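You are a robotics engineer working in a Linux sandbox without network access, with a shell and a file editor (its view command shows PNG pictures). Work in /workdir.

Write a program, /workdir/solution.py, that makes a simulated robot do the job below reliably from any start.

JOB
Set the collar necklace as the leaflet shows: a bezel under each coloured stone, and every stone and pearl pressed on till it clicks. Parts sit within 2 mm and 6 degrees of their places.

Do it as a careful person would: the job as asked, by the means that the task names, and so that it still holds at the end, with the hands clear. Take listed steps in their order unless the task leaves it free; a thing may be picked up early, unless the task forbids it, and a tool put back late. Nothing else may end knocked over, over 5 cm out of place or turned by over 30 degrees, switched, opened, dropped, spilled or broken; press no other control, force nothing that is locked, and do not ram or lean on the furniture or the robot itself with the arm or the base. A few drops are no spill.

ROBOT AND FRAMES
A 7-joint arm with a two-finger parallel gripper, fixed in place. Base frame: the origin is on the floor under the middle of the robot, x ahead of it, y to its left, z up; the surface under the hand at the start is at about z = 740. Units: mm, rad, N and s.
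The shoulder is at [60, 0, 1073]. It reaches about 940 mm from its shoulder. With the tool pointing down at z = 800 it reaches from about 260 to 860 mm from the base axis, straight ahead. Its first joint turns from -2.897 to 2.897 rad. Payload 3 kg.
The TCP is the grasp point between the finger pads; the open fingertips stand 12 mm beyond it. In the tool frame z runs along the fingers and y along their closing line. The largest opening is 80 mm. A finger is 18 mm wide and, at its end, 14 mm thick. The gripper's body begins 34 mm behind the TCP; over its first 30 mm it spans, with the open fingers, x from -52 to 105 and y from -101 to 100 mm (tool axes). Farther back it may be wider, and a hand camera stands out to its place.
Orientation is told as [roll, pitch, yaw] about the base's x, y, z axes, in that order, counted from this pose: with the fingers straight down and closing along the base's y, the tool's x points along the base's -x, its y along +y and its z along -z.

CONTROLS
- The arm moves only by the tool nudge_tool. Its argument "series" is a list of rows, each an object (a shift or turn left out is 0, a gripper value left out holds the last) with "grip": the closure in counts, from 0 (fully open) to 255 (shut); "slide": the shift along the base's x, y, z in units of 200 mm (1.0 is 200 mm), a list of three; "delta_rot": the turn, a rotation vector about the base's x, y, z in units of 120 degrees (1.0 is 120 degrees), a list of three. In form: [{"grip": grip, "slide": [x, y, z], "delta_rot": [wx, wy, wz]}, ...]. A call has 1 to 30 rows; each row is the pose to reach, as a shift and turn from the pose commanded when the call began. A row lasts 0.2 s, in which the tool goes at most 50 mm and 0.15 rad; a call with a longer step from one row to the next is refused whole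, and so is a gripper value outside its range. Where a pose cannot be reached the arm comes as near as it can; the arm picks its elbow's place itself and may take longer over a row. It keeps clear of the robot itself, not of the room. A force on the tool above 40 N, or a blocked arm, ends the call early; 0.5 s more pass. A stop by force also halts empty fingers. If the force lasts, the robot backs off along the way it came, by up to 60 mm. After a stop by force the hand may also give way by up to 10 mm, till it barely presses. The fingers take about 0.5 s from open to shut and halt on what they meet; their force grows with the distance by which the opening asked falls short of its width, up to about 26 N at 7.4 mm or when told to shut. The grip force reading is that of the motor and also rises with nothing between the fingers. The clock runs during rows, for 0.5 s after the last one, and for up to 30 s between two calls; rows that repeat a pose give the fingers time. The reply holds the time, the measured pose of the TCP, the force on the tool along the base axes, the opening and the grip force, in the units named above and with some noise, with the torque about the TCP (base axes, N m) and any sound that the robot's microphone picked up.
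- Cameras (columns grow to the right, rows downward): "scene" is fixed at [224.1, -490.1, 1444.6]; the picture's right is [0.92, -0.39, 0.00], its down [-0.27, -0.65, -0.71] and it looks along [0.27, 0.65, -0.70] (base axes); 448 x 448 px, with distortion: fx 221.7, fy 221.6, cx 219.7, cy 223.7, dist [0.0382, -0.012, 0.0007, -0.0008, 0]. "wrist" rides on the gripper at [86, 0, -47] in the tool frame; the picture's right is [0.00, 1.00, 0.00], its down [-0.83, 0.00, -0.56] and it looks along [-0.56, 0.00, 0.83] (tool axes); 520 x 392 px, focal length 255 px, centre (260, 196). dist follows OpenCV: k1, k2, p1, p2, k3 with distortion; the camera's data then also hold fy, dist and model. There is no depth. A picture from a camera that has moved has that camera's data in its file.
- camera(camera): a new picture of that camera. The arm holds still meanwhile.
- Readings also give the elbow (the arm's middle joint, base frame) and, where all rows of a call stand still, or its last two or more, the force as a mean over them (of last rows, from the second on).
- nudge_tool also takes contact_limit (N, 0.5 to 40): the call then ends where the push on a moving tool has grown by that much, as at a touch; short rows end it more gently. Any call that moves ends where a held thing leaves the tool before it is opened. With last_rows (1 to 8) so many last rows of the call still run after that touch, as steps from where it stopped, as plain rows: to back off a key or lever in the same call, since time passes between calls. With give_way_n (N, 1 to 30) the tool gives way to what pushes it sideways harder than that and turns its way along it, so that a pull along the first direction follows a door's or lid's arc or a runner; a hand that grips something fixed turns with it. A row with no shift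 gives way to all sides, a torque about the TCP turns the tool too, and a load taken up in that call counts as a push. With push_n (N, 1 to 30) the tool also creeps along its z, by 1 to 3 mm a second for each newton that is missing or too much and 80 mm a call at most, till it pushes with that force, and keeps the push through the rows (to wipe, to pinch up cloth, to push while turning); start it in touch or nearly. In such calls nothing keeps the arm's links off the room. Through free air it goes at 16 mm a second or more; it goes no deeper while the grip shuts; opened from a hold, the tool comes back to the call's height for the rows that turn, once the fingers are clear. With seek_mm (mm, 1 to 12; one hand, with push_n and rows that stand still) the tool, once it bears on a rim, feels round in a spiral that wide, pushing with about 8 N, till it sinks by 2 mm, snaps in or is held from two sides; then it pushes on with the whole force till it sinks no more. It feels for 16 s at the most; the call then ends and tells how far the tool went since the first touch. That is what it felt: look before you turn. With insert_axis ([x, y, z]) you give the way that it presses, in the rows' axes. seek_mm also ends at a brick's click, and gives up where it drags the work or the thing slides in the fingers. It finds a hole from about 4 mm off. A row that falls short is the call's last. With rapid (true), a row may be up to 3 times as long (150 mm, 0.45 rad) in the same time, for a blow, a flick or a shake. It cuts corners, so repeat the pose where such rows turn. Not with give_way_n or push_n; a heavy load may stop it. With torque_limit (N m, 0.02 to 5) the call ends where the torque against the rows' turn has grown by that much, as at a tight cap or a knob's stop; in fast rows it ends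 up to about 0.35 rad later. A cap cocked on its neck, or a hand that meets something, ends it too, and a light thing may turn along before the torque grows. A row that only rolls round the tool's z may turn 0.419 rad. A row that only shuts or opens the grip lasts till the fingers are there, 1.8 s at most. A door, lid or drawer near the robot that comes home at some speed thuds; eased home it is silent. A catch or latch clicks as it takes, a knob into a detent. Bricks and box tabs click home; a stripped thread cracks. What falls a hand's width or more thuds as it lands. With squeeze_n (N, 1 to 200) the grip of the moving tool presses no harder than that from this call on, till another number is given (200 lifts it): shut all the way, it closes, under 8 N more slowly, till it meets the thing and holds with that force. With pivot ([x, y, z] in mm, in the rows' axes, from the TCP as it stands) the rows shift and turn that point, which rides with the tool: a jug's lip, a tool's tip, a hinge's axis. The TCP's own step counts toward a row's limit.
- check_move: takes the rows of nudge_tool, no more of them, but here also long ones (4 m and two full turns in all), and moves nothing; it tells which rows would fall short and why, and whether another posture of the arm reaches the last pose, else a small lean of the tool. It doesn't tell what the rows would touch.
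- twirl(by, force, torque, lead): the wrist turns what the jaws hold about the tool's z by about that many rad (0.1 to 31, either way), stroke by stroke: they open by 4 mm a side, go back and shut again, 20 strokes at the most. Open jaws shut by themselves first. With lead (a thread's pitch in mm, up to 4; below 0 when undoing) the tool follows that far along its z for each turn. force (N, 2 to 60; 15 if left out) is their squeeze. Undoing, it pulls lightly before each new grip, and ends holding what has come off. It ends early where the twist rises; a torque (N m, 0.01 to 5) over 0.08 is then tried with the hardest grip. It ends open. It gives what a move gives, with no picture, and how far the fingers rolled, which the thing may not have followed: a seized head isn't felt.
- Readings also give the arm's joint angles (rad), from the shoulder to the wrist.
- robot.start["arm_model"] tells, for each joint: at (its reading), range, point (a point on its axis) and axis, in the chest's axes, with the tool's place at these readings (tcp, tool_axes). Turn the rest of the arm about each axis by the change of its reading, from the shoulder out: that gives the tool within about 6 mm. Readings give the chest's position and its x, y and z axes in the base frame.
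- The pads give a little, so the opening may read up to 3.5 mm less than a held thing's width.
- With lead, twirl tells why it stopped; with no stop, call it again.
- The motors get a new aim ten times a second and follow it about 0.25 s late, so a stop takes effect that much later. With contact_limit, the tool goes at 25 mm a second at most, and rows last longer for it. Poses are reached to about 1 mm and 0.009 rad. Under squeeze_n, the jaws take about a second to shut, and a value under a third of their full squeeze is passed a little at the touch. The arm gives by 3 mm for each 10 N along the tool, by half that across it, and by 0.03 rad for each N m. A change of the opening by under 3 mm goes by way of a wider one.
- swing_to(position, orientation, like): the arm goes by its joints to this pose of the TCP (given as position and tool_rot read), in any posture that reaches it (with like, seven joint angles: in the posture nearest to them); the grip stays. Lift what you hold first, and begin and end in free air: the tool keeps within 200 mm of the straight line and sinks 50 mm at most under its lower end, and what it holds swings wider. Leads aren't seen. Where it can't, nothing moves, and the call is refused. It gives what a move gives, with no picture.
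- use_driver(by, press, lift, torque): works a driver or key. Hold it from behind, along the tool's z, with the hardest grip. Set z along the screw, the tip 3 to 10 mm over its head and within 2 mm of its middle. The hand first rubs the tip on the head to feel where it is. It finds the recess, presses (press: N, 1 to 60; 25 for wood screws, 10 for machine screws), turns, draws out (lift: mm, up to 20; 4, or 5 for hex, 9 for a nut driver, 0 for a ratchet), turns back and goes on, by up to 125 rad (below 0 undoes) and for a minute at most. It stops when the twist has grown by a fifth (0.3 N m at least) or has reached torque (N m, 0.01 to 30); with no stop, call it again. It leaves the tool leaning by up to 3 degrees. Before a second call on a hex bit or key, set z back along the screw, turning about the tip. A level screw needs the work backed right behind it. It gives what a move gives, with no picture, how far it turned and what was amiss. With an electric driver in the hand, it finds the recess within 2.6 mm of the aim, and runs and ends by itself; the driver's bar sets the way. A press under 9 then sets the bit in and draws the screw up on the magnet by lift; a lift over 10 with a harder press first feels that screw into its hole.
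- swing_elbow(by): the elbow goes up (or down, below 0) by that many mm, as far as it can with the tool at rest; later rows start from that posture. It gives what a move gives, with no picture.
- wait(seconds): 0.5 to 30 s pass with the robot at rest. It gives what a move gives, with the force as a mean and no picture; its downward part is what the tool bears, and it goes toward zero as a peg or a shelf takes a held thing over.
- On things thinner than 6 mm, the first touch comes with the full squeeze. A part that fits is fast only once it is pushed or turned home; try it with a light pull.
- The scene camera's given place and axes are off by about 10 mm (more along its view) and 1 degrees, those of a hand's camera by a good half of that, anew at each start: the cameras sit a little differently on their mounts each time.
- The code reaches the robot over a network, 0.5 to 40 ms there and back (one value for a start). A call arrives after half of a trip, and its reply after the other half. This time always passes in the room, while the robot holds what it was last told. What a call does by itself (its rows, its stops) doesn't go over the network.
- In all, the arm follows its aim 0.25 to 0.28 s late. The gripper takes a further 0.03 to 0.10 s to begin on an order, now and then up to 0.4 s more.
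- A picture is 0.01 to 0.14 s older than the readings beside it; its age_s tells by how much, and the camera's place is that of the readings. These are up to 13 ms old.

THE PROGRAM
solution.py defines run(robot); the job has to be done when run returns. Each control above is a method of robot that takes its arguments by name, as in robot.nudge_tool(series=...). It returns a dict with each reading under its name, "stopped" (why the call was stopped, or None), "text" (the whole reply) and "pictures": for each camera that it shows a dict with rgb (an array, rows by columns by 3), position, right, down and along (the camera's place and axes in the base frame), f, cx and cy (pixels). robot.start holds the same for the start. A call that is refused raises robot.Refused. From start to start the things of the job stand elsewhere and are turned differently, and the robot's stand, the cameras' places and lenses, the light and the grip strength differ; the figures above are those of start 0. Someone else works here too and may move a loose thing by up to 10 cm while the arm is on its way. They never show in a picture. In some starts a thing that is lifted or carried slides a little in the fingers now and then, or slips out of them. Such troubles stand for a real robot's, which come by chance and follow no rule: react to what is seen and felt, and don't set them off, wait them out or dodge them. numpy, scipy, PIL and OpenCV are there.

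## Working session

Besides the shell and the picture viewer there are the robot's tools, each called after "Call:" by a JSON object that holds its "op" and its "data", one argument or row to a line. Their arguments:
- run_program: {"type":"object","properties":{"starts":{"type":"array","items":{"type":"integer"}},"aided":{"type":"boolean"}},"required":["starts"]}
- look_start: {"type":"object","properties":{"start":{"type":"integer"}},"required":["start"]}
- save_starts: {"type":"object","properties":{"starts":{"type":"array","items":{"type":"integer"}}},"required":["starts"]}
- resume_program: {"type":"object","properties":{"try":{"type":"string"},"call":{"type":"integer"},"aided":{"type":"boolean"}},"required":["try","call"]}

Start 0 reads:
t: 0.0
position: [379.5, 411.6, 1033.8]
tool_rot: [0.0, 0.0, 0.0]
wrist_force: [-0.3, 0.5, -0.9]
ft_torque: [0.0, 0.01, 0.01]
grip_width: 79.9
grasp_force: 0.0
joint angles: [0.904, -0.038, 0.007, 2.215, 0.0, 0.965, 0.911]
elbow: [102.2, 56.2, 1390.8]
chest position: [-0.1, -0.0, 1073.2]
chest axes: [[1.0, 0.0, 0.0], [0.0, 1.0, 0.0], [0.0, 0.0, 1.0]]
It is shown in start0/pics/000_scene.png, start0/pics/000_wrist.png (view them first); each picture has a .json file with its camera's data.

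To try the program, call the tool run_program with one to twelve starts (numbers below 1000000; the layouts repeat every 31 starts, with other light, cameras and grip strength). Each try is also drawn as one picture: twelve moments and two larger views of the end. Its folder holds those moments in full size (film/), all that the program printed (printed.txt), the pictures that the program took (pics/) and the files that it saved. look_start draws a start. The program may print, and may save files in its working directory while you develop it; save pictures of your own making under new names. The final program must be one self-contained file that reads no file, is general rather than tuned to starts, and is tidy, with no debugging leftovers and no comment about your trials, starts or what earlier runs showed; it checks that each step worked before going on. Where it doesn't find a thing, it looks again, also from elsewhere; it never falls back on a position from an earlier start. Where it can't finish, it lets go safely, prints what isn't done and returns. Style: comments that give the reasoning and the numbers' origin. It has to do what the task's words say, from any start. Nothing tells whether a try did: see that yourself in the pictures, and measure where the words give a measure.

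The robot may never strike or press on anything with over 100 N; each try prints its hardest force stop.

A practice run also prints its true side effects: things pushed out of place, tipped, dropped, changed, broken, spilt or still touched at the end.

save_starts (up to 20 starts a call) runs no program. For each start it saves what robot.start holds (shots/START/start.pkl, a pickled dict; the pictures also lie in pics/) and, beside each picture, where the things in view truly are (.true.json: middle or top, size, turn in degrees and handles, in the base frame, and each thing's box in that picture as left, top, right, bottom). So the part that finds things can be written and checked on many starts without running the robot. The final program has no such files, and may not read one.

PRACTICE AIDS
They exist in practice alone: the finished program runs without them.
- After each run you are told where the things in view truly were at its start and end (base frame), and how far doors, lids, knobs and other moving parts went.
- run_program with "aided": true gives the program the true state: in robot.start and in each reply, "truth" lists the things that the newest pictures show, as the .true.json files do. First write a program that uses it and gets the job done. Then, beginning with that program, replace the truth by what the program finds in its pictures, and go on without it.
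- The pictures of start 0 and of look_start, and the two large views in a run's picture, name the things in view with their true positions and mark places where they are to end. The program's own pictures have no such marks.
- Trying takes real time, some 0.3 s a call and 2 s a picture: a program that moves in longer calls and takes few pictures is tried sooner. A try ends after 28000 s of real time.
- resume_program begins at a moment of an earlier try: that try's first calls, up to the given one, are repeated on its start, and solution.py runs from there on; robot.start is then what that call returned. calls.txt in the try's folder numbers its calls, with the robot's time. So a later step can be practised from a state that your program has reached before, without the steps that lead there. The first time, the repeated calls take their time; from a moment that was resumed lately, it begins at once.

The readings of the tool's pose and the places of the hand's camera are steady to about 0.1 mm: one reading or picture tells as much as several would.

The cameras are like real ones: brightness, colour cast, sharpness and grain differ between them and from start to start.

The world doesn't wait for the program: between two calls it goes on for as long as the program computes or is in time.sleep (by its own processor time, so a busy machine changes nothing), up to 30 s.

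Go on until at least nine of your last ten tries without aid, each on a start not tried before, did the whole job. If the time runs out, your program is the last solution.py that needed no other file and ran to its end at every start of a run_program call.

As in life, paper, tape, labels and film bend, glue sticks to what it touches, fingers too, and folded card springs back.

```bash
cd /workdir; ls -laR . | head -50; cat start0/pics/*.json; nproc; free -g; python3 -c "import cv2, scipy, numpy; print(cv2.__version__, scipy.__version__, numpy.__version__)"
```

```text
.:
total 16
drwxr-xr-x  4 agent agent 4096 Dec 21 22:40 .
drwxr-xr-x 22 root  root  4096 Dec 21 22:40 ..
drwxr-xr-x  2 agent agent 4096 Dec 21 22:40 pics
drwxr-xr-x  3 agent agent 4096 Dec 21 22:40 start0

./pics:
total 8
drwxr-xr-x 2 agent agent 4096 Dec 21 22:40 .
drwxr-xr-x 4 agent agent 4096 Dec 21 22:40 ..

./start0:
total 12
drwxr-xr-x 3 agent agent 4096 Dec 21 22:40 .
drwxr-xr-x 4 agent agent 4096 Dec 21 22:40 ..
drwxr-xr-x 2 agent agent 4096 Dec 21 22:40 pics

./start0/pics:
total 564
drwxr-xr-x 2 agent agent   4096 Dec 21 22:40 .
drwxr-xr-x 3 agent agent   4096 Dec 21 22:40 ..
-rw-r--r-- 1 agent agent    275 Jan  1  1970 000_scene.json
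-rw-r--r-- 1 agent agent 260075 Jan  1  1970 000_scene.png
-rw-r--r-- 1 agent agent    192 Jan  1  1970 000_wrist.json
-rw-r--r-- 1 agent agent 296798 Jan  1  1970 000_wrist.png
{"position": [224.1, -490.1, 1444.6], "right": [0.9226, -0.3858, 0.0], "down": [-0.2718, -0.6498, -0.7098], "along": [0.2739, 0.6549, -0.7044], "f": 221.7, "cx": 219.7, "cy": 223.7, "fy": 221.6, "dist": [0.0382, -0.012, 0.0007, -0.0008, 0], "model": "radial", "age_s": 0.032}{"position": [293.8, 411.3, 1081.1], "right": [-0.0012, 1.0, -0.0008], "down": [0.8273, 0.0014, 0.5617], "along": [0.5617, -0.0, -0.8273], "f": 254.7, "cx": 260.0, "cy": 196.0, "age_s": 0.031}2
               total        used        free      shared  buff/cache   available
Mem:               3           0           3           0           0           3
Swap:              0           0           0
4.12.0 1.16.1 2.3.5
```

View /workdir/start0/pics/000_scene.png

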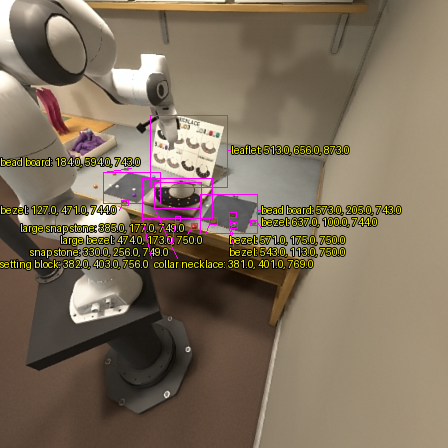

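View /workdir/start0/pics/000_wrist.png

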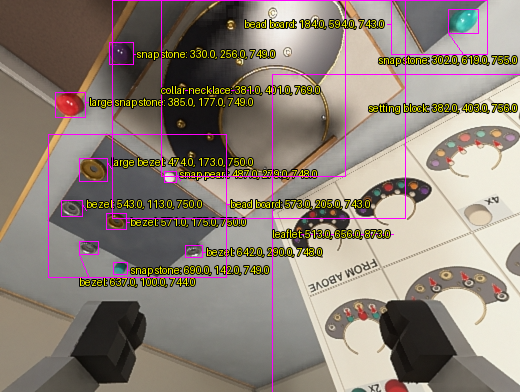

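Call:
{"op": "save_starts", "data": {
  "starts": [0,1,2,3,4,5,6,7,8,9,10,11,12,13,14,15]
}}

```text
shots/0: start.pkl, pics/000_scene.true.json, pics/000_wrist.true.json
shots/1: start.pkl, pics/000_scene.true.json, pics/000_wrist.true.json
shots/2: start.pkl, pics/000_scene.true.json, pics/000_wrist.true.json
shots/3: start.pkl, pics/000_scene.true.json, pics/000_wrist.true.json
shots/4: start.pkl, pics/000_scene.true.json, pics/000_wrist.true.json
shots/5: start.pkl, pics/000_scene.true.json, pics/000_wrist.true.json
shots/6: start.pkl, pics/000_scene.true.json, pics/000_wrist.true.json
shots/7: start.pkl, pics/000_scene.true.json, pics/000_wrist.true.json
shots/8: start.pkl, pics/000_scene.true.json, pics/000_wrist.true.json
shots/9: start.pkl, pics/000_scene.true.json, pics/000_wrist.true.json
shots/10: start.pkl, pics/000_scene.true.json, pics/000_wrist.true.json
shots/11: start.pkl, pics/000_scene.true.json, pics/000_wrist.true.json
shots/12: start.pkl, pics/000_scene.true.json, pics/000_wrist.true.json
shots/13: start.pkl, pics/000_scene.true.json, pics/000_wrist.true.json
shots/14: start.pkl, pics/000_scene.true.json, pics/000_wrist.true.json
shots/15: start.pkl, pics/000_scene.true.json, pics/000_wrist.true.json
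```

Call:
{"op": "look_start", "data": {
  "start": 1
}}

```text
t: 0.0
position: [277.3, 472.2, 1095.0]
tool_rot: [0.0, 0.0, 0.0]
wrist_force: [0.4, 0.3, 0.8]
ft_torque: [0.0, -0.02, 0.01]
grip_width: 79.9
grasp_force: 0.0
joint angles: [1.114, -0.101, 0.024, 2.122, 0.002, 1.119, 1.136]
elbow: [76.0, 48.1, 1398.4]
chest position: [-0.0, 0.1, 1072.9]
chest axes: [[1.0, 0.0004, 0.0], [-0.0004, 1.0, 0.0], [0.0, 0.0, 1.0]]
pictures: runs/002_start1/pics/000_scene.png, runs/002_start1/pics/000_wrist.png
```

```bash
cd /workdir; ls -R shots/0 runs; cat shots/0/pics/000_wrist.true.json; echo; cat shots/0/pics/000_scene.true.json; python3 -c "
import pickle
d=pickle.load(open('shots/0/start.pkl','rb'))
for k,v in d.items():
    if k=='pictures':
        for c,p in v.items(): print(c,{a:(b if a!='rgb' else b.shape) for a,b in p.items()})
    else: print(k,v)
"
```

```text
runs:
002_start1

runs/002_start1:
pics

runs/002_start1/pics:
000_scene.json
000_scene.png
000_wrist.json
000_wrist.png

shots/0:
pics
start.pkl

shots/0/pics:
000_scene.json
000_scene.png
000_scene.true.json
000_wrist.json
000_wrist.png
000_wrist.true.json
{"time_s": 0.0, "things": [{"name": "bezel", "centre": [637.0, 100.0, 744.0], "size": [28.0, 27.0, 8.0], "yaw": 79.0, "tilt": 0, "foot_top_z": [740.0, 747.0], "box": [79, 241, 98, 254]}, {"name": "bezel", "centre": [571.0, 175.0, 750.0], "size": [28.0, 27.0, 8.0], "yaw": 33.0, "tilt": 0, "foot_top_z": [746.0, 753.0], "box": [106, 213, 126, 229]}, {"name": "large bezel", "centre": [474.0, 173.0, 750.0], "size": [34.0, 32.0, 8.0], "yaw": 26.0, "tilt": 0, "foot_top_z": [746.0, 753.0], "box": [79, 158, 107, 181]}, {"name": "bezel", "centre": [642.0, 290.0, 748.0], "size": [28.0, 27.0, 8.0], "yaw": 47.0, "tilt": 20, "foot_top_z": [740.0, 757.0], "box": [185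, 245, 202, 257]}, {"name": "bezel", "centre": [127.0, 471.0, 744.0], "size": [28.0, 27.0, 8.0], "yaw": 114.0, "tilt": 0, "foot_top_z": [740.0, 747.0]}, {"name": "bezel", "centre": [543.0, 113.0, 750.0], "size": [28.0, 27.0, 8.0], "yaw": 51.0, "tilt": 0, "foot_top_z": [746.0, 753.0], "box": [61, 200, 82, 216]}, {"name": "snap stone", "centre": [302.0, 619.0, 755.0], "size": [20.0, 19.0, 17.0], "yaw": -64.0, "tilt": 0, "foot_top_z": [746.0, 763.0], "box": [448, 9, 478, 33]}, {"name": "large snap stone", "centre": [385.0, 177.0, 749.0], "size": [26.0, 25.0, 18.0], "yaw": 15.0, "tilt": 0, "foot_top_z": [740.0, 758.0], "box": [55, 92, 85, 117]}, {"name": "snap stone", "centre": [690.0, 142.0, 749.0], "size": [20.0, 19.0, 17.0], "yaw": 110.0, "tilt": 0, "foot_top_z": [740.0, 757.0], "box": [113, 262, 127, 274]}, {"name": "snap stone", "centre": [330.0, 256.0, 749.0], "size": [20.0, 19.0, 17.0], "yaw": -107.0, "tilt": 0, "foot_top_z": [740.0, 757.0], "box": [109, 42, 133, 64]}, {"name": "snap pearl", "centre": [487.0, 279.0, 748.0], "size": [15.0, 14.0, 13.0], "yaw": -26.0, "tilt": 19, "foot_top_z": [739.0, 758.0], "box": [164, 171, 176, 182]}, {"name": "collar necklace", "centre": [381.0, 401.0, 769.0], "size": [250.0, 194.0, 11.0], "yaw": -45.0, "tilt": 0, "foot_top_z": [763.0, 774.0], "box": [161, 0, 345, 176]}, {"name": "setting block", "centre": [382.0, 403.0, 756.0], "size": [270.0, 222.0, 32.0], "yaw": -45.0, "tilt": 0, "foot_top_z": [740.0, 772.0], "box": [112, 0, 405, 218]}, {"name": "leaflet", "centre": [513.0, 656.0, 873.0], "size": [420.0, 193.0, 265.0], "yaw": -55.0, "tilt": 0, "foot_top_z": [740.0, 1005.0], "box": [272, 74, 520, 392]}, {"name": "bead board", "centre": [184.0, 594.0, 743.0], "size": [210.0, 210.0, 6.0], "yaw": -45.0, "tilt": 0, "foot_top_z": [740.0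, 746.0], "box": [391, 0, 487, 54]}, {"name": "bead board", "centre": [573.0, 205.0, 743.0], "size": [210.0, 210.0, 6.0], "yaw": -45.0, "tilt": 0, "foot_top_z": [740.0, 746.0], "box": [48, 134, 226, 277]}]}
{"time_s": 0.0, "things": [{"name": "bezel", "centre": [637.0, 100.0, 744.0], "size": [28.0, 27.0, 8.0], "yaw": 79.0, "tilt": 0, "foot_top_z": [740.0, 747.0], "box": [250, 220, 257, 225]}, {"name": "bezel", "centre": [571.0, 175.0, 750.0], "size": [28.0, 27.0, 8.0], "yaw": 33.0, "tilt": 0, "foot_top_z": [746.0, 753.0], "box": [229, 212, 236, 217]}, {"name": "large bezel", "centre": [474.0, 173.0, 750.0], "size": [34.0, 32.0, 8.0], "yaw": 26.0, "tilt": 0, "foot_top_z": [746.0, 753.0], "box": [209, 217, 217, 224]}, {"name": "bezel", "centre": [642.0, 290.0, 748.0], "size": [28.0, 27.0, 8.0], "yaw": 47.0, "tilt": 20, "foot_top_z": [740.0, 757.0]}, {"name": "bezel", "centre": [127.0, 471.0, 744.0], "size": [28.0, 27.0, 8.0], "yaw": 114.0, "tilt": 0, "foot_top_z": [740.0, 747.0], "box": [121, 200, 128, 205]}, {"name": "bezel", "centre": [543.0, 113.0, 750.0], "size": [28.0, 27.0, 8.0], "yaw": 51.0, "tilt": 0, "foot_top_z": [746.0, 753.0], "box": [229, 222, 237, 228]}, {"name": "snap stone", "centre": [302.0, 619.0, 755.0], "size": [20.0, 19.0, 17.0], "yaw": -64.0, "tilt": 0, "foot_top_z": [746.0, 763.0]}, {"name": "large snap stone", "centre": [385.0, 177.0, 749.0], "size": [26.0, 25.0, 18.0], "yaw": 15.0, "tilt": 0, "foot_top_z": [740.0, 758.0], "box": [191, 223, 197, 229]}, {"name": "snap stone", "centre": [690.0, 142.0, 749.0], "size": [20.0, 19.0, 17.0], "yaw": 110.0, "tilt": 0, "foot_top_z": [740.0, 757.0]}, {"name": "snap stone", "centre": [330.0, 256.0, 749.0], "size": [20.0, 19.0, 17.0], "yaw": -107.0, "tilt": 0, "foot_top_z": [740.0, 757.0], "box": [175, 216, 180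, 221]}, {"name": "snap pearl", "centre": [487.0, 279.0, 748.0], "size": [15.0, 14.0, 13.0], "yaw": -26.0, "tilt": 19, "foot_top_z": [739.0, 758.0]}, {"name": "collar necklace", "centre": [381.0, 401.0, 769.0], "size": [250.0, 194.0, 11.0], "yaw": -45.0, "tilt": 0, "foot_top_z": [763.0, 774.0], "box": [154, 182, 201, 208]}, {"name": "setting block", "centre": [382.0, 403.0, 756.0], "size": [270.0, 222.0, 32.0], "yaw": -45.0, "tilt": 0, "foot_top_z": [740.0, 772.0], "box": [142, 178, 212, 218]}, {"name": "leaflet", "centre": [513.0, 656.0, 873.0], "size": [420.0, 193.0, 265.0], "yaw": -55.0, "tilt": 0, "foot_top_z": [740.0, 1005.0], "box": [150, 115, 227, 187]}, {"name": "bead board", "centre": [184.0, 594.0, 743.0], "size": [210.0, 210.0, 6.0], "yaw": -45.0, "tilt": 0, "foot_top_z": [740.0, 746.0], "box": [103, 172, 160, 203]}, {"name": "bead board", "centre": [573.0, 205.0, 743.0], "size": [210.0, 210.0, 6.0], "yaw": -45.0, "tilt": 0, "foot_top_z": [740.0, 746.0], "box": [200, 194, 257, 233]}]}stopped None
text t: 0.0
position: [379.5, 411.6, 1033.8]
tool_rot: [0.0, 0.0, 0.0]
wrist_force: [-0.3, 0.5, -0.9]
ft_torque: [0.0, 0.01, 0.01]
grip_width: 79.9
grasp_force: 0.0
joint angles: [0.904, -0.038, 0.007, 2.215, 0.0, 0.965, 0.911]
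elbow: [102.2, 56.2, 1390.8]
chest position: [-0.1, -0.0, 1073.2]
chest axes: [[1.0, 0.0, 0.0], [0.0, 1.0, 0.0], [0.0, 0.0, 1.0]]
t 0.0
position [379.5, 411.6, 1033.8]
tool_rot [0.0, 0.0, 0.0]
wrist_force [-0.3, 0.5, -0.9]
ft_torque [0.0, 0.01, 0.01]
grip_width 79.9
grasp_force 0.0
joint angles [0.904, -0.038, 0.007, 2.215, 0.0, 0.965, 0.911]
elbow [102.2, 56.2, 1390.8]
chest position [-0.1, -0.0, 1073.2]
chest axes [[1.0, 0.0, 0.0], [0.0, 1.0, 0.0], [0.0, 0.0, 1.0]]
scene {'position': array([ 224.1, -490.1, 1444.6]), 'right': array([ 0.9226, -0.3858,  0.    ]), 'down': array([-0.2718, -0.6498, -0.7098]), 'along': array([ 0.2739,  0.6549, -0.7044]), 'f': 221.7, 'cx': 219.7, 'cy': 223.7, 'fy': 221.6, 'dist': array([ 0.0382, -0.012 ,  0.0007, -0.0008,  0.    ]), 'model': 'radial', 'age_s': 0.032, 'rgb': (448, 448, 3)}
wrist {'position': array([ 293.8,  411.3, 1081.1]), 'right': array([-1.2e-03,  1.0e+00, -8.0e-04]), 'down': array([0.8273, 0.0014, 0.5617]), 'along': array([ 0.5617, -0.    , -0.8273]), 'f': 254.7, 'cx': 260.0, 'cy': 196.0, 'age_s': 0.031, 'rgb': (392, 520, 3)}
arm_model {'at': [0.90338, -0.03805, 0.00716, 2.215, 0.00017, 0.96464, 0.91036], 'range': [[-2.86234, 2.86234], [-1.72788, 1.72788], [-2.86234, 2.86234], [0.10472, 3.03687], [-2.86234, 2.86234], [-0.57596, 3.12414], [-3.64774, 2.07694]], 'point': [[60.0, 0.0, 0.0], [60.0, 0.0, 0.0], [52.6, -9.4, 315.8], [103.1, 55.7, 318.9], [325.5, 342.0, 167.9], [325.5, 342.0, 167.9], [379.5, 411.5, 60.9]], 'axis': [[0.0, 0.0, 1.0], [-0.7854, 0.6189, 0.0], [-0.0235, -0.0299, 0.9993], [-0.7898, 0.6134, -0.0003], [0.5042, 0.649, -0.5698], [-0.7897, 0.6135, -0.0001], [0.0, -0.0001, -1.0]], 'slides': [False, False, False, False, False, False, False], 'tcp': [379.5, 411.5, -39.1], 'tool_axes': [[-1.0, 0.0, 0.0], [0.0, 1.0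, -0.0001], [0.0, -0.0001, -1.0]]}
```

View /workdir/runs/002_start1/pics/000_wrist.png

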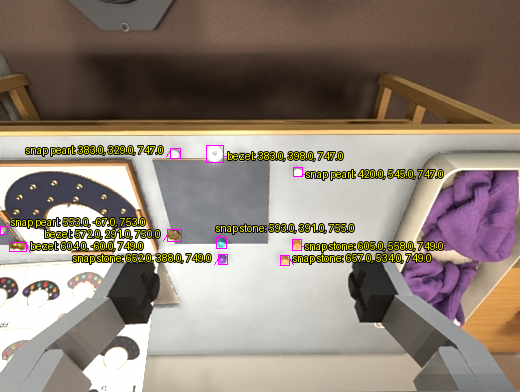

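```bash
cd /workdir; mkdir -p dev view; cat > dev/mont.py <<'E'
import sys, cv2, numpy as np
def mont(ims, cols, out, scale=1.0, labels=None):
    h=max(i.shape[0] for i in ims); w=max(i.shape[1] for i in ims)
    rows=(len(ims)+cols-1)//cols
    M=np.zeros((rows*h,cols*w,3),np.uint8)
    for k,i in enumerate(ims):
        if i.ndim==2: i=cv2.cvtColor(i,cv2.COLOR_GRAY2BGR)
        i=i.copy()
        if labels: cv2.putText(i,str(labels[k]),(2,12),0,0.45,(0,255,255),1)
        M[k//cols*h:k//cols*h+i.shape[0],k%cols*w:k%cols*w+i.shape[1]]=i
    if scale!=1: M=cv2.resize(M,None,fx=scale,fy=scale,interpolation=cv2.INTER_CUBIC if scale>1 else cv2.INTER_AREA)
    cv2.imwrite(out,M)
if __name__=='__main__':
    out=sys.argv[1]; cols=int(sys.argv[2]); sc=float(sys.argv[3])
    mont([cv2.imread(f) for f in sys.argv[4:]],cols,out,sc,[f.split('/')[-3][-8:]+'/'+f.split('/')[-1][:3] if f.count('/')>1 else f for f in sys.argv[4:]])
E
python3 dev/mont.py view/a.png 4 0.9 shots/{0,1,2,3,4,5,6,7,8,9,10,11}/pics/000_scene.png
python3 dev/mont.py view/b.png 4 0.8 shots/{0,1,2,3,4,5,6,7,8,9,10,11,12,13,14,15}/pics/000_wrist.png
python3 - <<'E'
import json,pickle
for s in range(16):
    d=pickle.load(open(f'shots/{s}/start.pkl','rb'))
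    T={}
    for c in('scene','wrist'):
        for t in json.load(open(f'shots/{s}/pics/000_{c}.true.json'))['things']:
            T[(t['name'],tuple(t['centre']))]=t
    print(s,d['position'],d['tool_rot'],d['chest position'],d['pictures']['scene']['position'],d['pictures']['wrist']['f'])
    for t in T.values():
        if t['name'] in('collar necklace','leaflet','bead board','setting block') or not any(k in t['name'] for k in('bezel','snap')): print('   ',t['name'],t['centre'],t['size'],t['yaw'],t['foot_top_z'])
    print('    parts',sum(any(k in t['name'] for k in('bezel','snap')) for t in T.values()))
E
```

```text
0 [379.5, 411.6, 1033.8] [0.0, 0.0, 0.0] [-0.1, -0.0, 1073.2] [ 224.1 -490.1 1444.6] 254.7
    collar necklace [381.0, 401.0, 769.0] [250.0, 194.0, 11.0] -45.0 [763.0, 774.0]
    setting block [382.0, 403.0, 756.0] [270.0, 222.0, 32.0] -45.0 [740.0, 772.0]
    leaflet [513.0, 656.0, 873.0] [420.0, 193.0, 265.0] -55.0 [740.0, 1005.0]
    bead board [184.0, 594.0, 743.0] [210.0, 210.0, 6.0] -45.0 [740.0, 746.0]
    bead board [573.0, 205.0, 743.0] [210.0, 210.0, 6.0] -45.0 [740.0, 746.0]
    parts 11
1 [277.3, 472.2, 1095.0] [0.0, 0.0, 0.0] [-0.0, 0.1, 1072.9] [ 400.   640.9 1283.2] 254.7
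    parts 16
2 [105.5, 457.7, 1023.4] [0.0, 0.0, 0.0] [0.0, 0.1, 1073.1] [ 398.9  645.4 1440.9] 254.7
    parts 16
3 [412.6, 303.6, 1040.2] [0.0, 0.0, 0.0] [0.0, 0.1, 1073.0] [  59.3  493.4 1285.4] 254.7
    bead board [700.0, 340.0, 743.0] [210.0, 210.0, 6.0] -90.0 [740.0, 746.0]
    collar necklace [703.0, 65.0, 769.0] [250.0, 194.0, 11.0] -90.0 [763.0, 774.0]
    parts 14
4 [385.0, 224.7, 1089.4] [0.0, 0.0, 0.0] [0.0, 0.1, 1072.9] [  59.5  492.6 1286.1] 254.7
    parts 16
5 [424.1, 235.5, 1004.0] [0.0, 0.0, 0.0] [-0.0, -0.1, 1073.1] [ 223.5  646.3 1441. ] 254.7
    parts 16
6 [448.9, 179.1, 1025.7] [0.0, 0.0, 0.0] [0.2, 0.0, 1072.9] [  57.7  498.6 1282.4] 254.7
    parts 16
7 [51.4, 514.5, 1011.7] [0.0, 0.002, 0.0] [-0.0, -0.0, 1073.0] [ 397.4  644.4 1441.5] 254.7
    parts 16
8 [400.7, 218.2, 1078.8] [0.0, 0.0, 0.0] [-0.0, 0.2, 1072.9] [  60.4  494.2 1285.9] 254.7
    parts 16
9 [106.7, 371.5, 1002.1] [0.0, 0.0, 0.0] [0.0, -0.0, 1072.9] [ 218.9  495.6 1280.8] 254.7
    parts 16
10 [394.3, 151.2, 1059.2] [0.0, 0.0, 0.0] [0.1, -0.2, 1072.9] [  55.9  499.1 1281.4] 254.7
    parts 16
11 [224.4, 447.6, 1024.7] [0.0, 0.0, 0.0] [0.1, -0.2, 1072.9] [ 398.3  643.2 1441.9] 254.7
    bead board [550.0, 440.0, 743.0] [210.0, 210.0, 6.0] -90.0 [740.0, 746.0]
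    parts 15
12 [321.4, 363.3, 1097.6] [0.0, 0.0, 0.0] [0.0, -0.1, 1072.9] [  60.   649.7 1284. ] 254.7
    parts 16
13 [400.7, 139.1, 1010.8] [0.0, 0.0, 0.0] [0.1, -0.0, 1073.1] [ 226.2  642.9 1283.4] 254.7
    parts 16
14 [357.4, 161.7, 1098.1] [0.0, 0.0, 0.0] [0.1, -0.1, 1072.8] [ 398.4  494.7 1441.2] 254.7
    collar necklace [451.0, 472.0, 769.0] [250.0, 194.0, 11.0] -45.0 [763.0, 774.0]
    parts 15
15 [467.7, 27.4, 1012.4] [0.0, 0.0, 0.0] [-0.3, 0.0, 1073.0] [ 226.1  645.6 1442.2] 254.7
    bead board [643.0, 276.0, 743.0] [210.0, 210.0, 6.0] -45.0 [740.0, 746.0]
    parts 15
```

View /workdir/view/a.png

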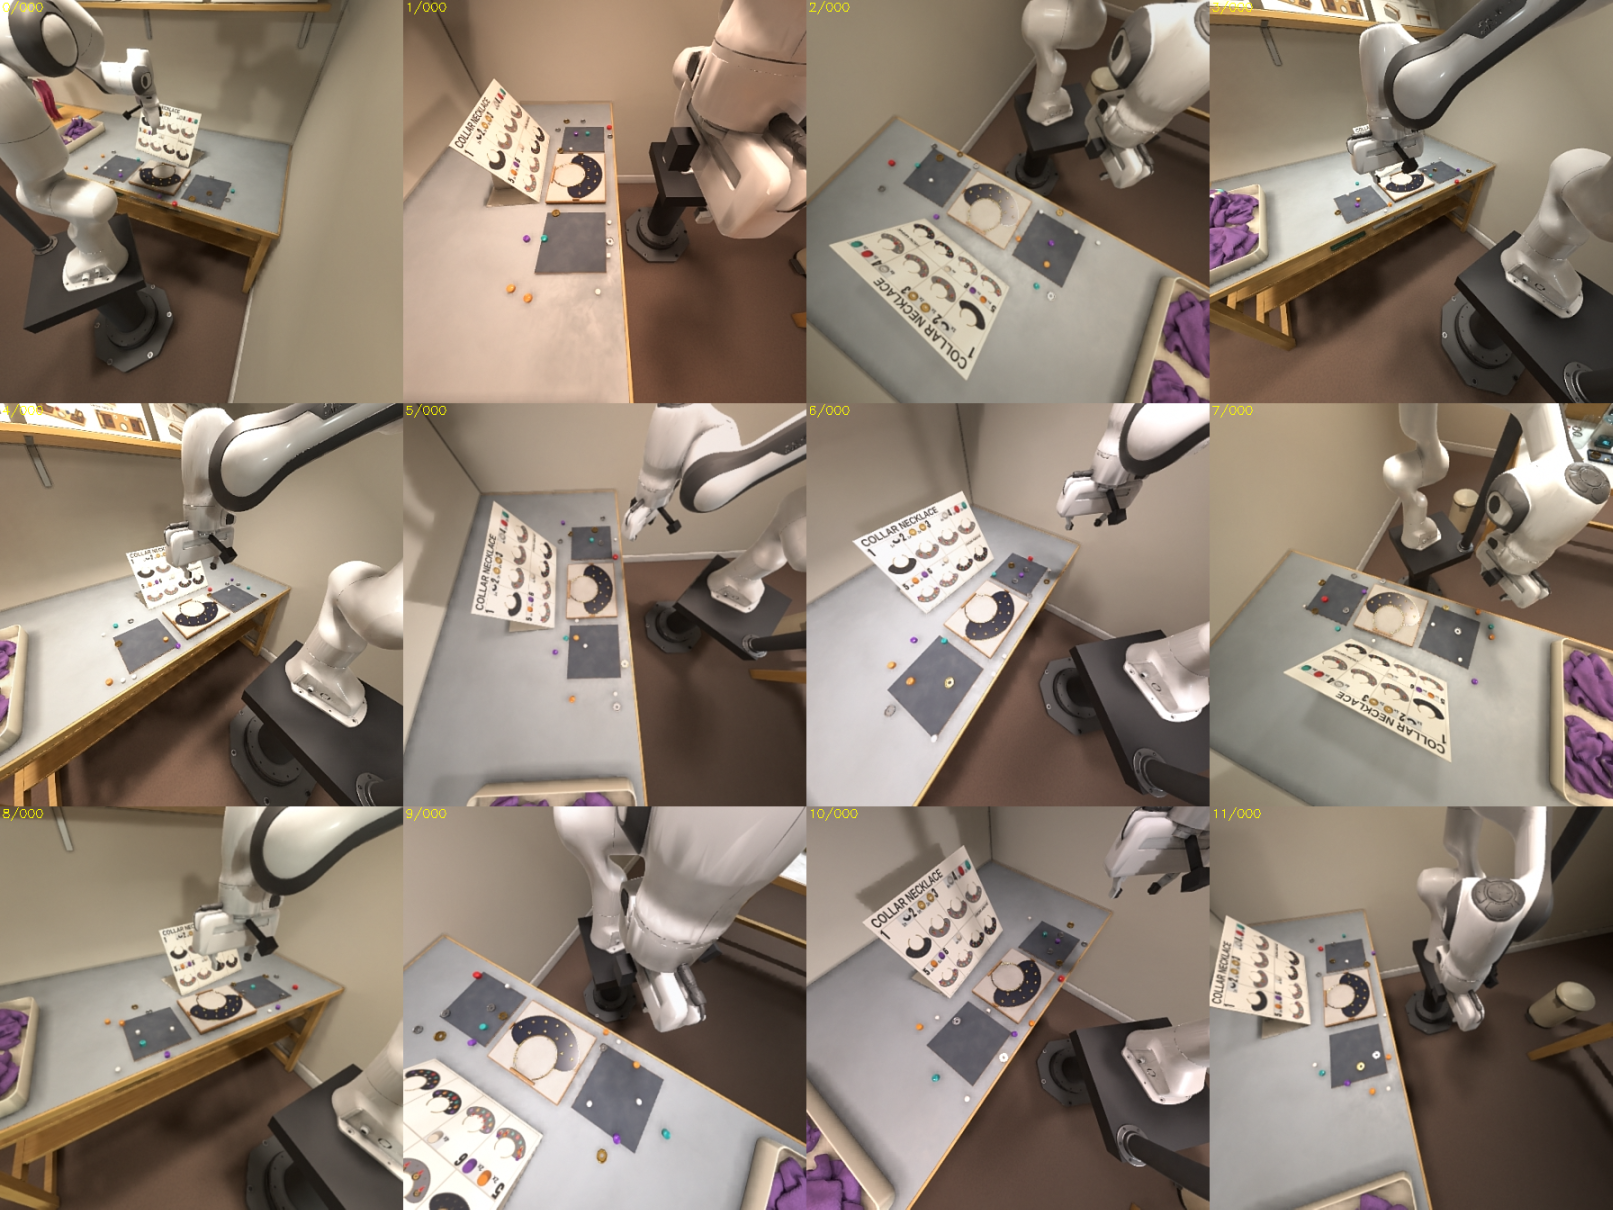

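View /workdir/view/b.png

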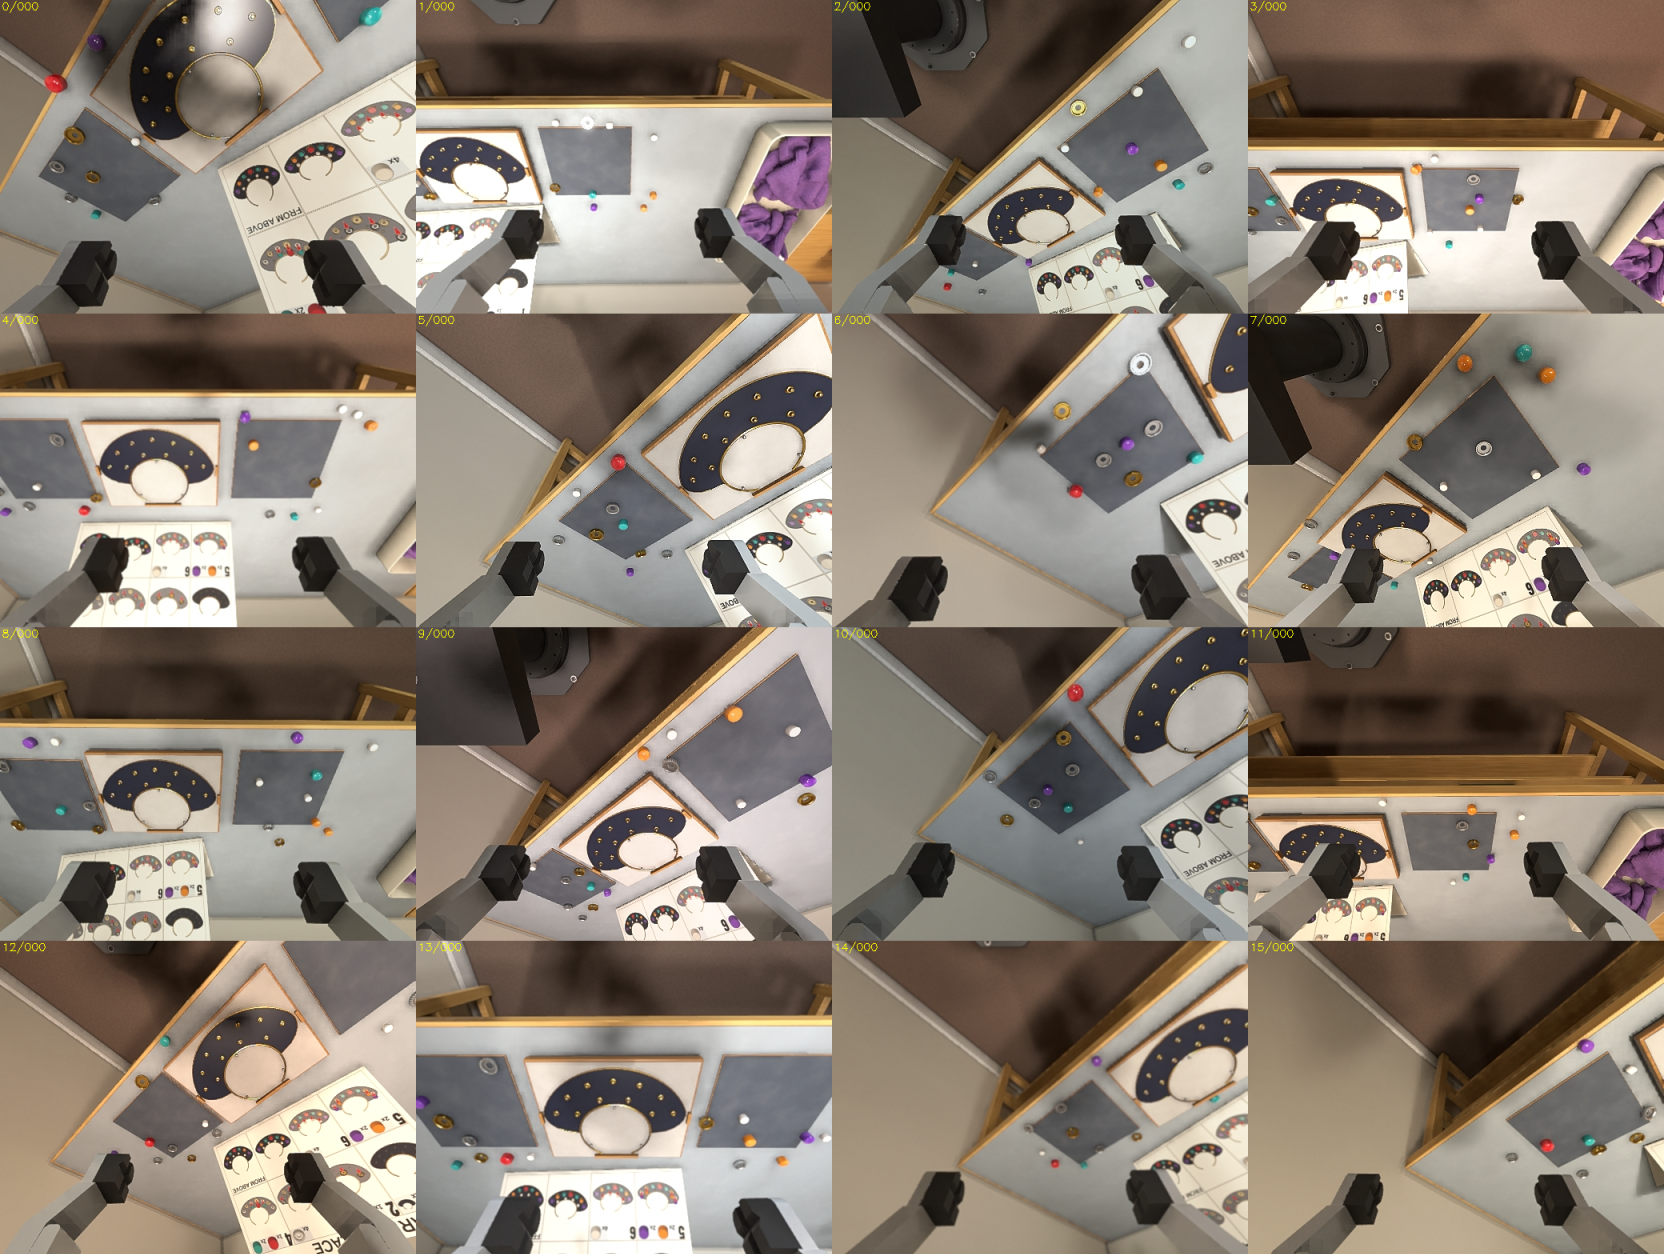

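```bash
cd /workdir; cat > dev/base.py <<'E'
import numpy as np, cv2, json, pickle
from scipy.spatial.transform import Rotation as Rot
R0=np.diag([-1.,1.,-1.])
def rotm(rpy): return Rot.from_euler('xyz',rpy).as_matrix()@R0
def rz(a): return Rot.from_euler('z',a).as_matrix()
def ry(a): return Rot.from_euler('y',a).as_matrix()
class Arm:
    def __init__(s,robot):
        s.r=robot; s.last=robot.start; s.p=np.array(robot.start['position'],float); s.R=rotm(robot.start['tool_rot']); s.grip=0; s.n=0
    def meas(s): return np.array(s.last['position'],float), rotm(s.last['tool_rot'])
    def go(s,p=None,R=None,grip=None,step=45.,hold=0,**kw):
        p=s.p if p is None else np.array(p,float); R=s.R if R is None else R
        if grip is not None: s.grip=grip
        d=p-s.p; w=Rot.from_matrix(R@s.R.T).as_rotvec()
        n=int(max(1,np.ceil(np.linalg.norm(d)/step),np.ceil(np.linalg.norm(w)/0.14)))
        rows=[dict(grip=s.grip,slide=list(d*min(k,n)/n/200),delta_rot=list(w*min(k,n)/n/np.radians(120))) for k in range(1,n+1+hold)]
        s.last=s.r.nudge_tool(series=rows,**kw)
        if s.last['stopped']:
            print('STOP',s.last['stopped']); s.p,s.R=s.meas()
        else: s.p,s.R=p,R
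        return s.last
    def pic(s,name=None):
        r=s.r.camera(camera='wrist'); s.last=r
        pickle.dump(r,open('shot_%03d.pkl'%s.n,'wb')); s.n+=1
        return r['pictures']['wrist']
CAM=np.array([86.,0,-47]); 
def look_pose(target,dist,yaw,pitch_from_vertical):
    # camera axis leans by pitch_from_vertical toward the heading yaw
    R=rz(yaw)@ry(-(pitch_from_vertical-np.arctan2(.5617,.8273)))@R0
    al=R@np.array([-.5617,0,.8273])
    return np.array(target,float)-al*dist-R@CAM,R
E
cat dev/base.py > solution.py; cat >> solution.py <<'E'
def run(robot):
    a=Arm(robot)
    print(robot.start.keys())
    ly=np.radians(-55+90); by=np.radians(45)
    L=np.array([513,656,873.]); u=np.array([np.cos(ly),np.sin(ly),0]); v=np.array([-np.sin(ly),np.cos(ly),0])
    r=a.go(a.p+[0,0,20]); print(r.keys(), r['text'], r['pictures'].keys())
    for tgt,d,pt in [(L,330,60),(L+v*100+[0,0,30]+u*20,230,58),(L-v*100+[0,0,30]+u*20,230,58),(L-v*100-[0,0,50]-u*35,220,50),(L+v*100-[0,0,50]-u*35,220,50),(L-v*140-[0,0,65]-u*45,170,45)]:
        p,R=look_pose(tgt,d,ly,np.radians(pt)); print(p)
        a.go(p,R); a.pic(); print(a.last['text'])
    B=np.array([381,401,772.]); u=np.array([np.cos(by),np.sin(by),0]); v=np.array([-np.sin(by),np.cos(by),0])
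    for tgt,d,pt in [(B-u*20,220,15),(B-u*40,150,34),(B+v*270-[0,0,30],280,10),(B-v*270-[0,0,30],280,10),([474,173,750],150,34),([385,177,750],150,34),([487,279,750],160,34)]:
        p,R=look_pose(tgt,d,by,np.radians(pt)); print(p)
        a.go([a.p[0],a.p[1],max(a.p[2],900)]); a.go([p[0],p[1],max(p[2],900)],R); a.go(p); a.pic(); print(a.last['text'])
E
```

```text
(no output)
```

Call:
{"op": "run_program", "data": {
  "starts": [0],
  "aided": true
}}

```text
start 0: the program ran to its end; ended at 36 s after 41 calls; force stops 0; side effects: none; picture: runs/003_start0/film.png
truly, at the start (base frame, mm): bezel middle [637.0, 100.0, 744.0], turned 79.0 degrees; bezel middle [571.0, 175.0, 750.0], turned 33.0 degrees; large bezel middle [474.0, 173.0, 750.0], turned 26.0 degrees; bezel middle [642.0, 290.0, 748.0], turned 47.0 degrees; bezel middle [127.0, 471.0, 744.0], turned 114.0 degrees; bezel middle [543.0, 113.0, 750.0], turned 51.0 degrees; snap stone middle [302.0, 619.0, 755.0], turned -64.0 degrees; large snap stone middle [385.0, 177.0, 749.0], turned 15.0 degrees; snap stone middle [690.0, 142.0, 749.0], turned 110.0 degrees; snap stone middle [330.0, 256.0, 749.0], turned -107.0 degrees; snap pearl middle [487.0, 279.0, 748.0], turned -26.0 degrees; collar necklace middle [381.0, 401.0, 769.0], turned -45.0 degrees; setting block middle [382.0, 403.0, 756.0], turned -45.0 degrees; leaflet middle [513.0, 656.0, 873.0], turned -55.0 degrees; bead board middle [184.0, 594.0, 743.0], turned -45.0 degrees; bead board middle [573.0, 205.0, 743.0], turned -45.0 degrees
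truly, at the end (base frame, mm): bezel middle [637.0, 100.0, 744.0], turned 79.0 degrees; bezel middle [571.0, 175.0, 750.0], turned 33.0 degrees; large bezel middle [474.0, 173.0, 750.0], turned 26.0 degrees; bezel middle [642.0, 290.0, 748.0], turned 47.0 degrees; bezel middle [127.0, 471.0, 744.0], turned 114.0 degrees; bezel middle [543.0, 113.0, 750.0], turned 51.0 degrees; large snap stone middle [385.0, 177.0, 749.0], turned 15.0 degrees; snap stone middle [330.0, 256.0, 749.0], turned -107.0 degrees; snap pearl middle [487.0, 279.0, 748.0], turned -26.0 degrees; bead board middle [573.0, 205.0, 743.0], turned -45.0 degrees; collar necklace middle [381.0, 401.0, 769.0], turned -45.0 degrees; setting block middle [382.0, 403.0, 756.0], turned -45.0 degrees; white carton back bottom flap middle [393.0, 393.0, 546.0], turned to 0.0 degrees (shut 90.0, open 0.0); leaflet middle [513.0, 656.0, 873.0], turned -55.0 degrees; white carton front bottom flap middle [287.0, 499.0, 537.0], turned to 0.0 degrees (shut 90.0, open 0.0); white carton left bottom flap middle [265.0, 527.0, 543.0], turned to 0.0 degrees (shut 90.0, open 0.0)
truly, parts that move: white carton back bottom flap turns from 90 (shut) to 0 (open) degrees: 0 at the start, 0 to 0 on the way, 0 at the end; white carton front bottom flap turns from 90 (shut) to 0 (open) degrees: 0 at the start, 0 to 0 on the way, 0 at the end; white carton left bottom flap turns from 90 (shut) to 0 (open) degrees: 0 at the start, 0 to 0 on the way, 0 at the end
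dict_keys(['stopped', 'text', 't', 'position', 'tool_rot', 'wrist_force', 'ft_torque', 'grip_width', 'grasp_force', 'joint angles', 'elbow', 'chest position', 'chest axes', 'truth', 'pictures', 'arm_model'])
dict_keys(['stopped', 'text', 't', 'position', 'tool_rot', 'wrist_force', 'ft_torque', 'grip_width', 'grasp_force', 'joint angles', 'elbow', "joints allow a turn about the tool's z of", 'chest position', 'chest axes', 'truth', 'pictures']) t: 0.8
position: [378.8, 412.7, 1053.4]
tool_rot: [0.0, 0.0, 0.0]
wrist_force: [-0.7, -0.2, -0.8]
ft_torque: [0.02, 0.01, 0.01]
grip_width: 79.9
grasp_force: 0.1
joint angles: [0.902, -0.058, 0.01, 2.185, 0.0, 1.016, 0.913]
elbow: [97.5, 52.7, 1392.3]
joints allow a turn about the tool's z of: [1.047, -4.538]
chest position: [-0.1, -0.0, 1073.2]
chest axes: [[1.0, 0.0, 0.0], [0.0, 1.0, 0.0], [0.0, 0.0, 1.0]] dict_keys([])
[ 359.08684057  548.22884554 1033.15240873]
taken
[ 392.25011113  693.52747645 1016.62209946]
taken
[ 506.9653984   529.69706759 1016.62209946]
taken
[481.91662538 512.1577279  942.64241903]
taken
[367.20133811 675.98813676 942.64241903]
taken
[534.39775162 500.07442456 898.19245702]
taken
[373.11814632 393.11814632 911.85722453]
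taken
[354.11590519 374.11590519 849.08931873]
taken
[197.56978967 599.40745151 939.63986449]
taken
[579.40745151 217.56978967 939.63986449]
taken
[475.40017644 174.40017644 827.08931873]
taken
[386.40017644 178.40017644 827.08931873]
taken
[484.44621958 276.44621958 835.37941332]
taken
```

```bash
cd /workdir; ls runs/003_start0 runs/003_start0/pics; cat runs/003_start0/calls.txt | head -20; python3 dev/mont.py view/a.png 3 1.25 $(ls runs/003_start0/pics/*wrist.png | sed -n 2,7p);  python3 dev/mont.py view/b.png 3 1.25 $(ls runs/003_start0/pics/*wrist.png | sed -n 8,16p)
```

```text
runs/003_start0:
calls.txt
film
film.png
pics
printed.txt
shot_000.pkl
shot_001.pkl
shot_002.pkl
shot_003.pkl
shot_004.pkl
shot_005.pkl
shot_006.pkl
shot_007.pkl
shot_008.pkl
shot_009.pkl
shot_010.pkl
shot_011.pkl
shot_012.pkl
solution.py

runs/003_start0/pics:
000_scene.json
000_scene.png
000_wrist.json
000_wrist.png
003_wrist.json
003_wrist.png
005_wrist.json
005_wrist.png
008_wrist.json
008_wrist.png
010_wrist.json
010_wrist.png
012_wrist.json
012_wrist.png
015_wrist.json
015_wrist.png
019_wrist.json
019_wrist.png
024_wrist.json
024_wrist.png
028_wrist.json
028_wrist.png
034_wrist.json
034_wrist.png
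038_wrist.json
038_wrist.png
043_wrist.json
043_wrist.png
047_wrist.json
047_wrist.png
1 0.8 s nudge_tool
2 2.5 s nudge_tool
3 2.5 s camera
4 3.8 s nudge_tool
5 3.9 s camera
6 5.4 s nudge_tool
7 5.4 s camera
8 6.3 s nudge_tool
9 6.4 s camera
10 7.9 s nudge_tool
11 7.9 s camera
12 10.4 s nudge_tool
13 10.4 s camera
14 11.9 s nudge_tool
15 13.5 s nudge_tool
16 14.2 s nudge_tool
17 14.2 s camera
18 15.0 s nudge_tool
19 16.2 s nudge_tool
20 17.1 s nudge_tool
```

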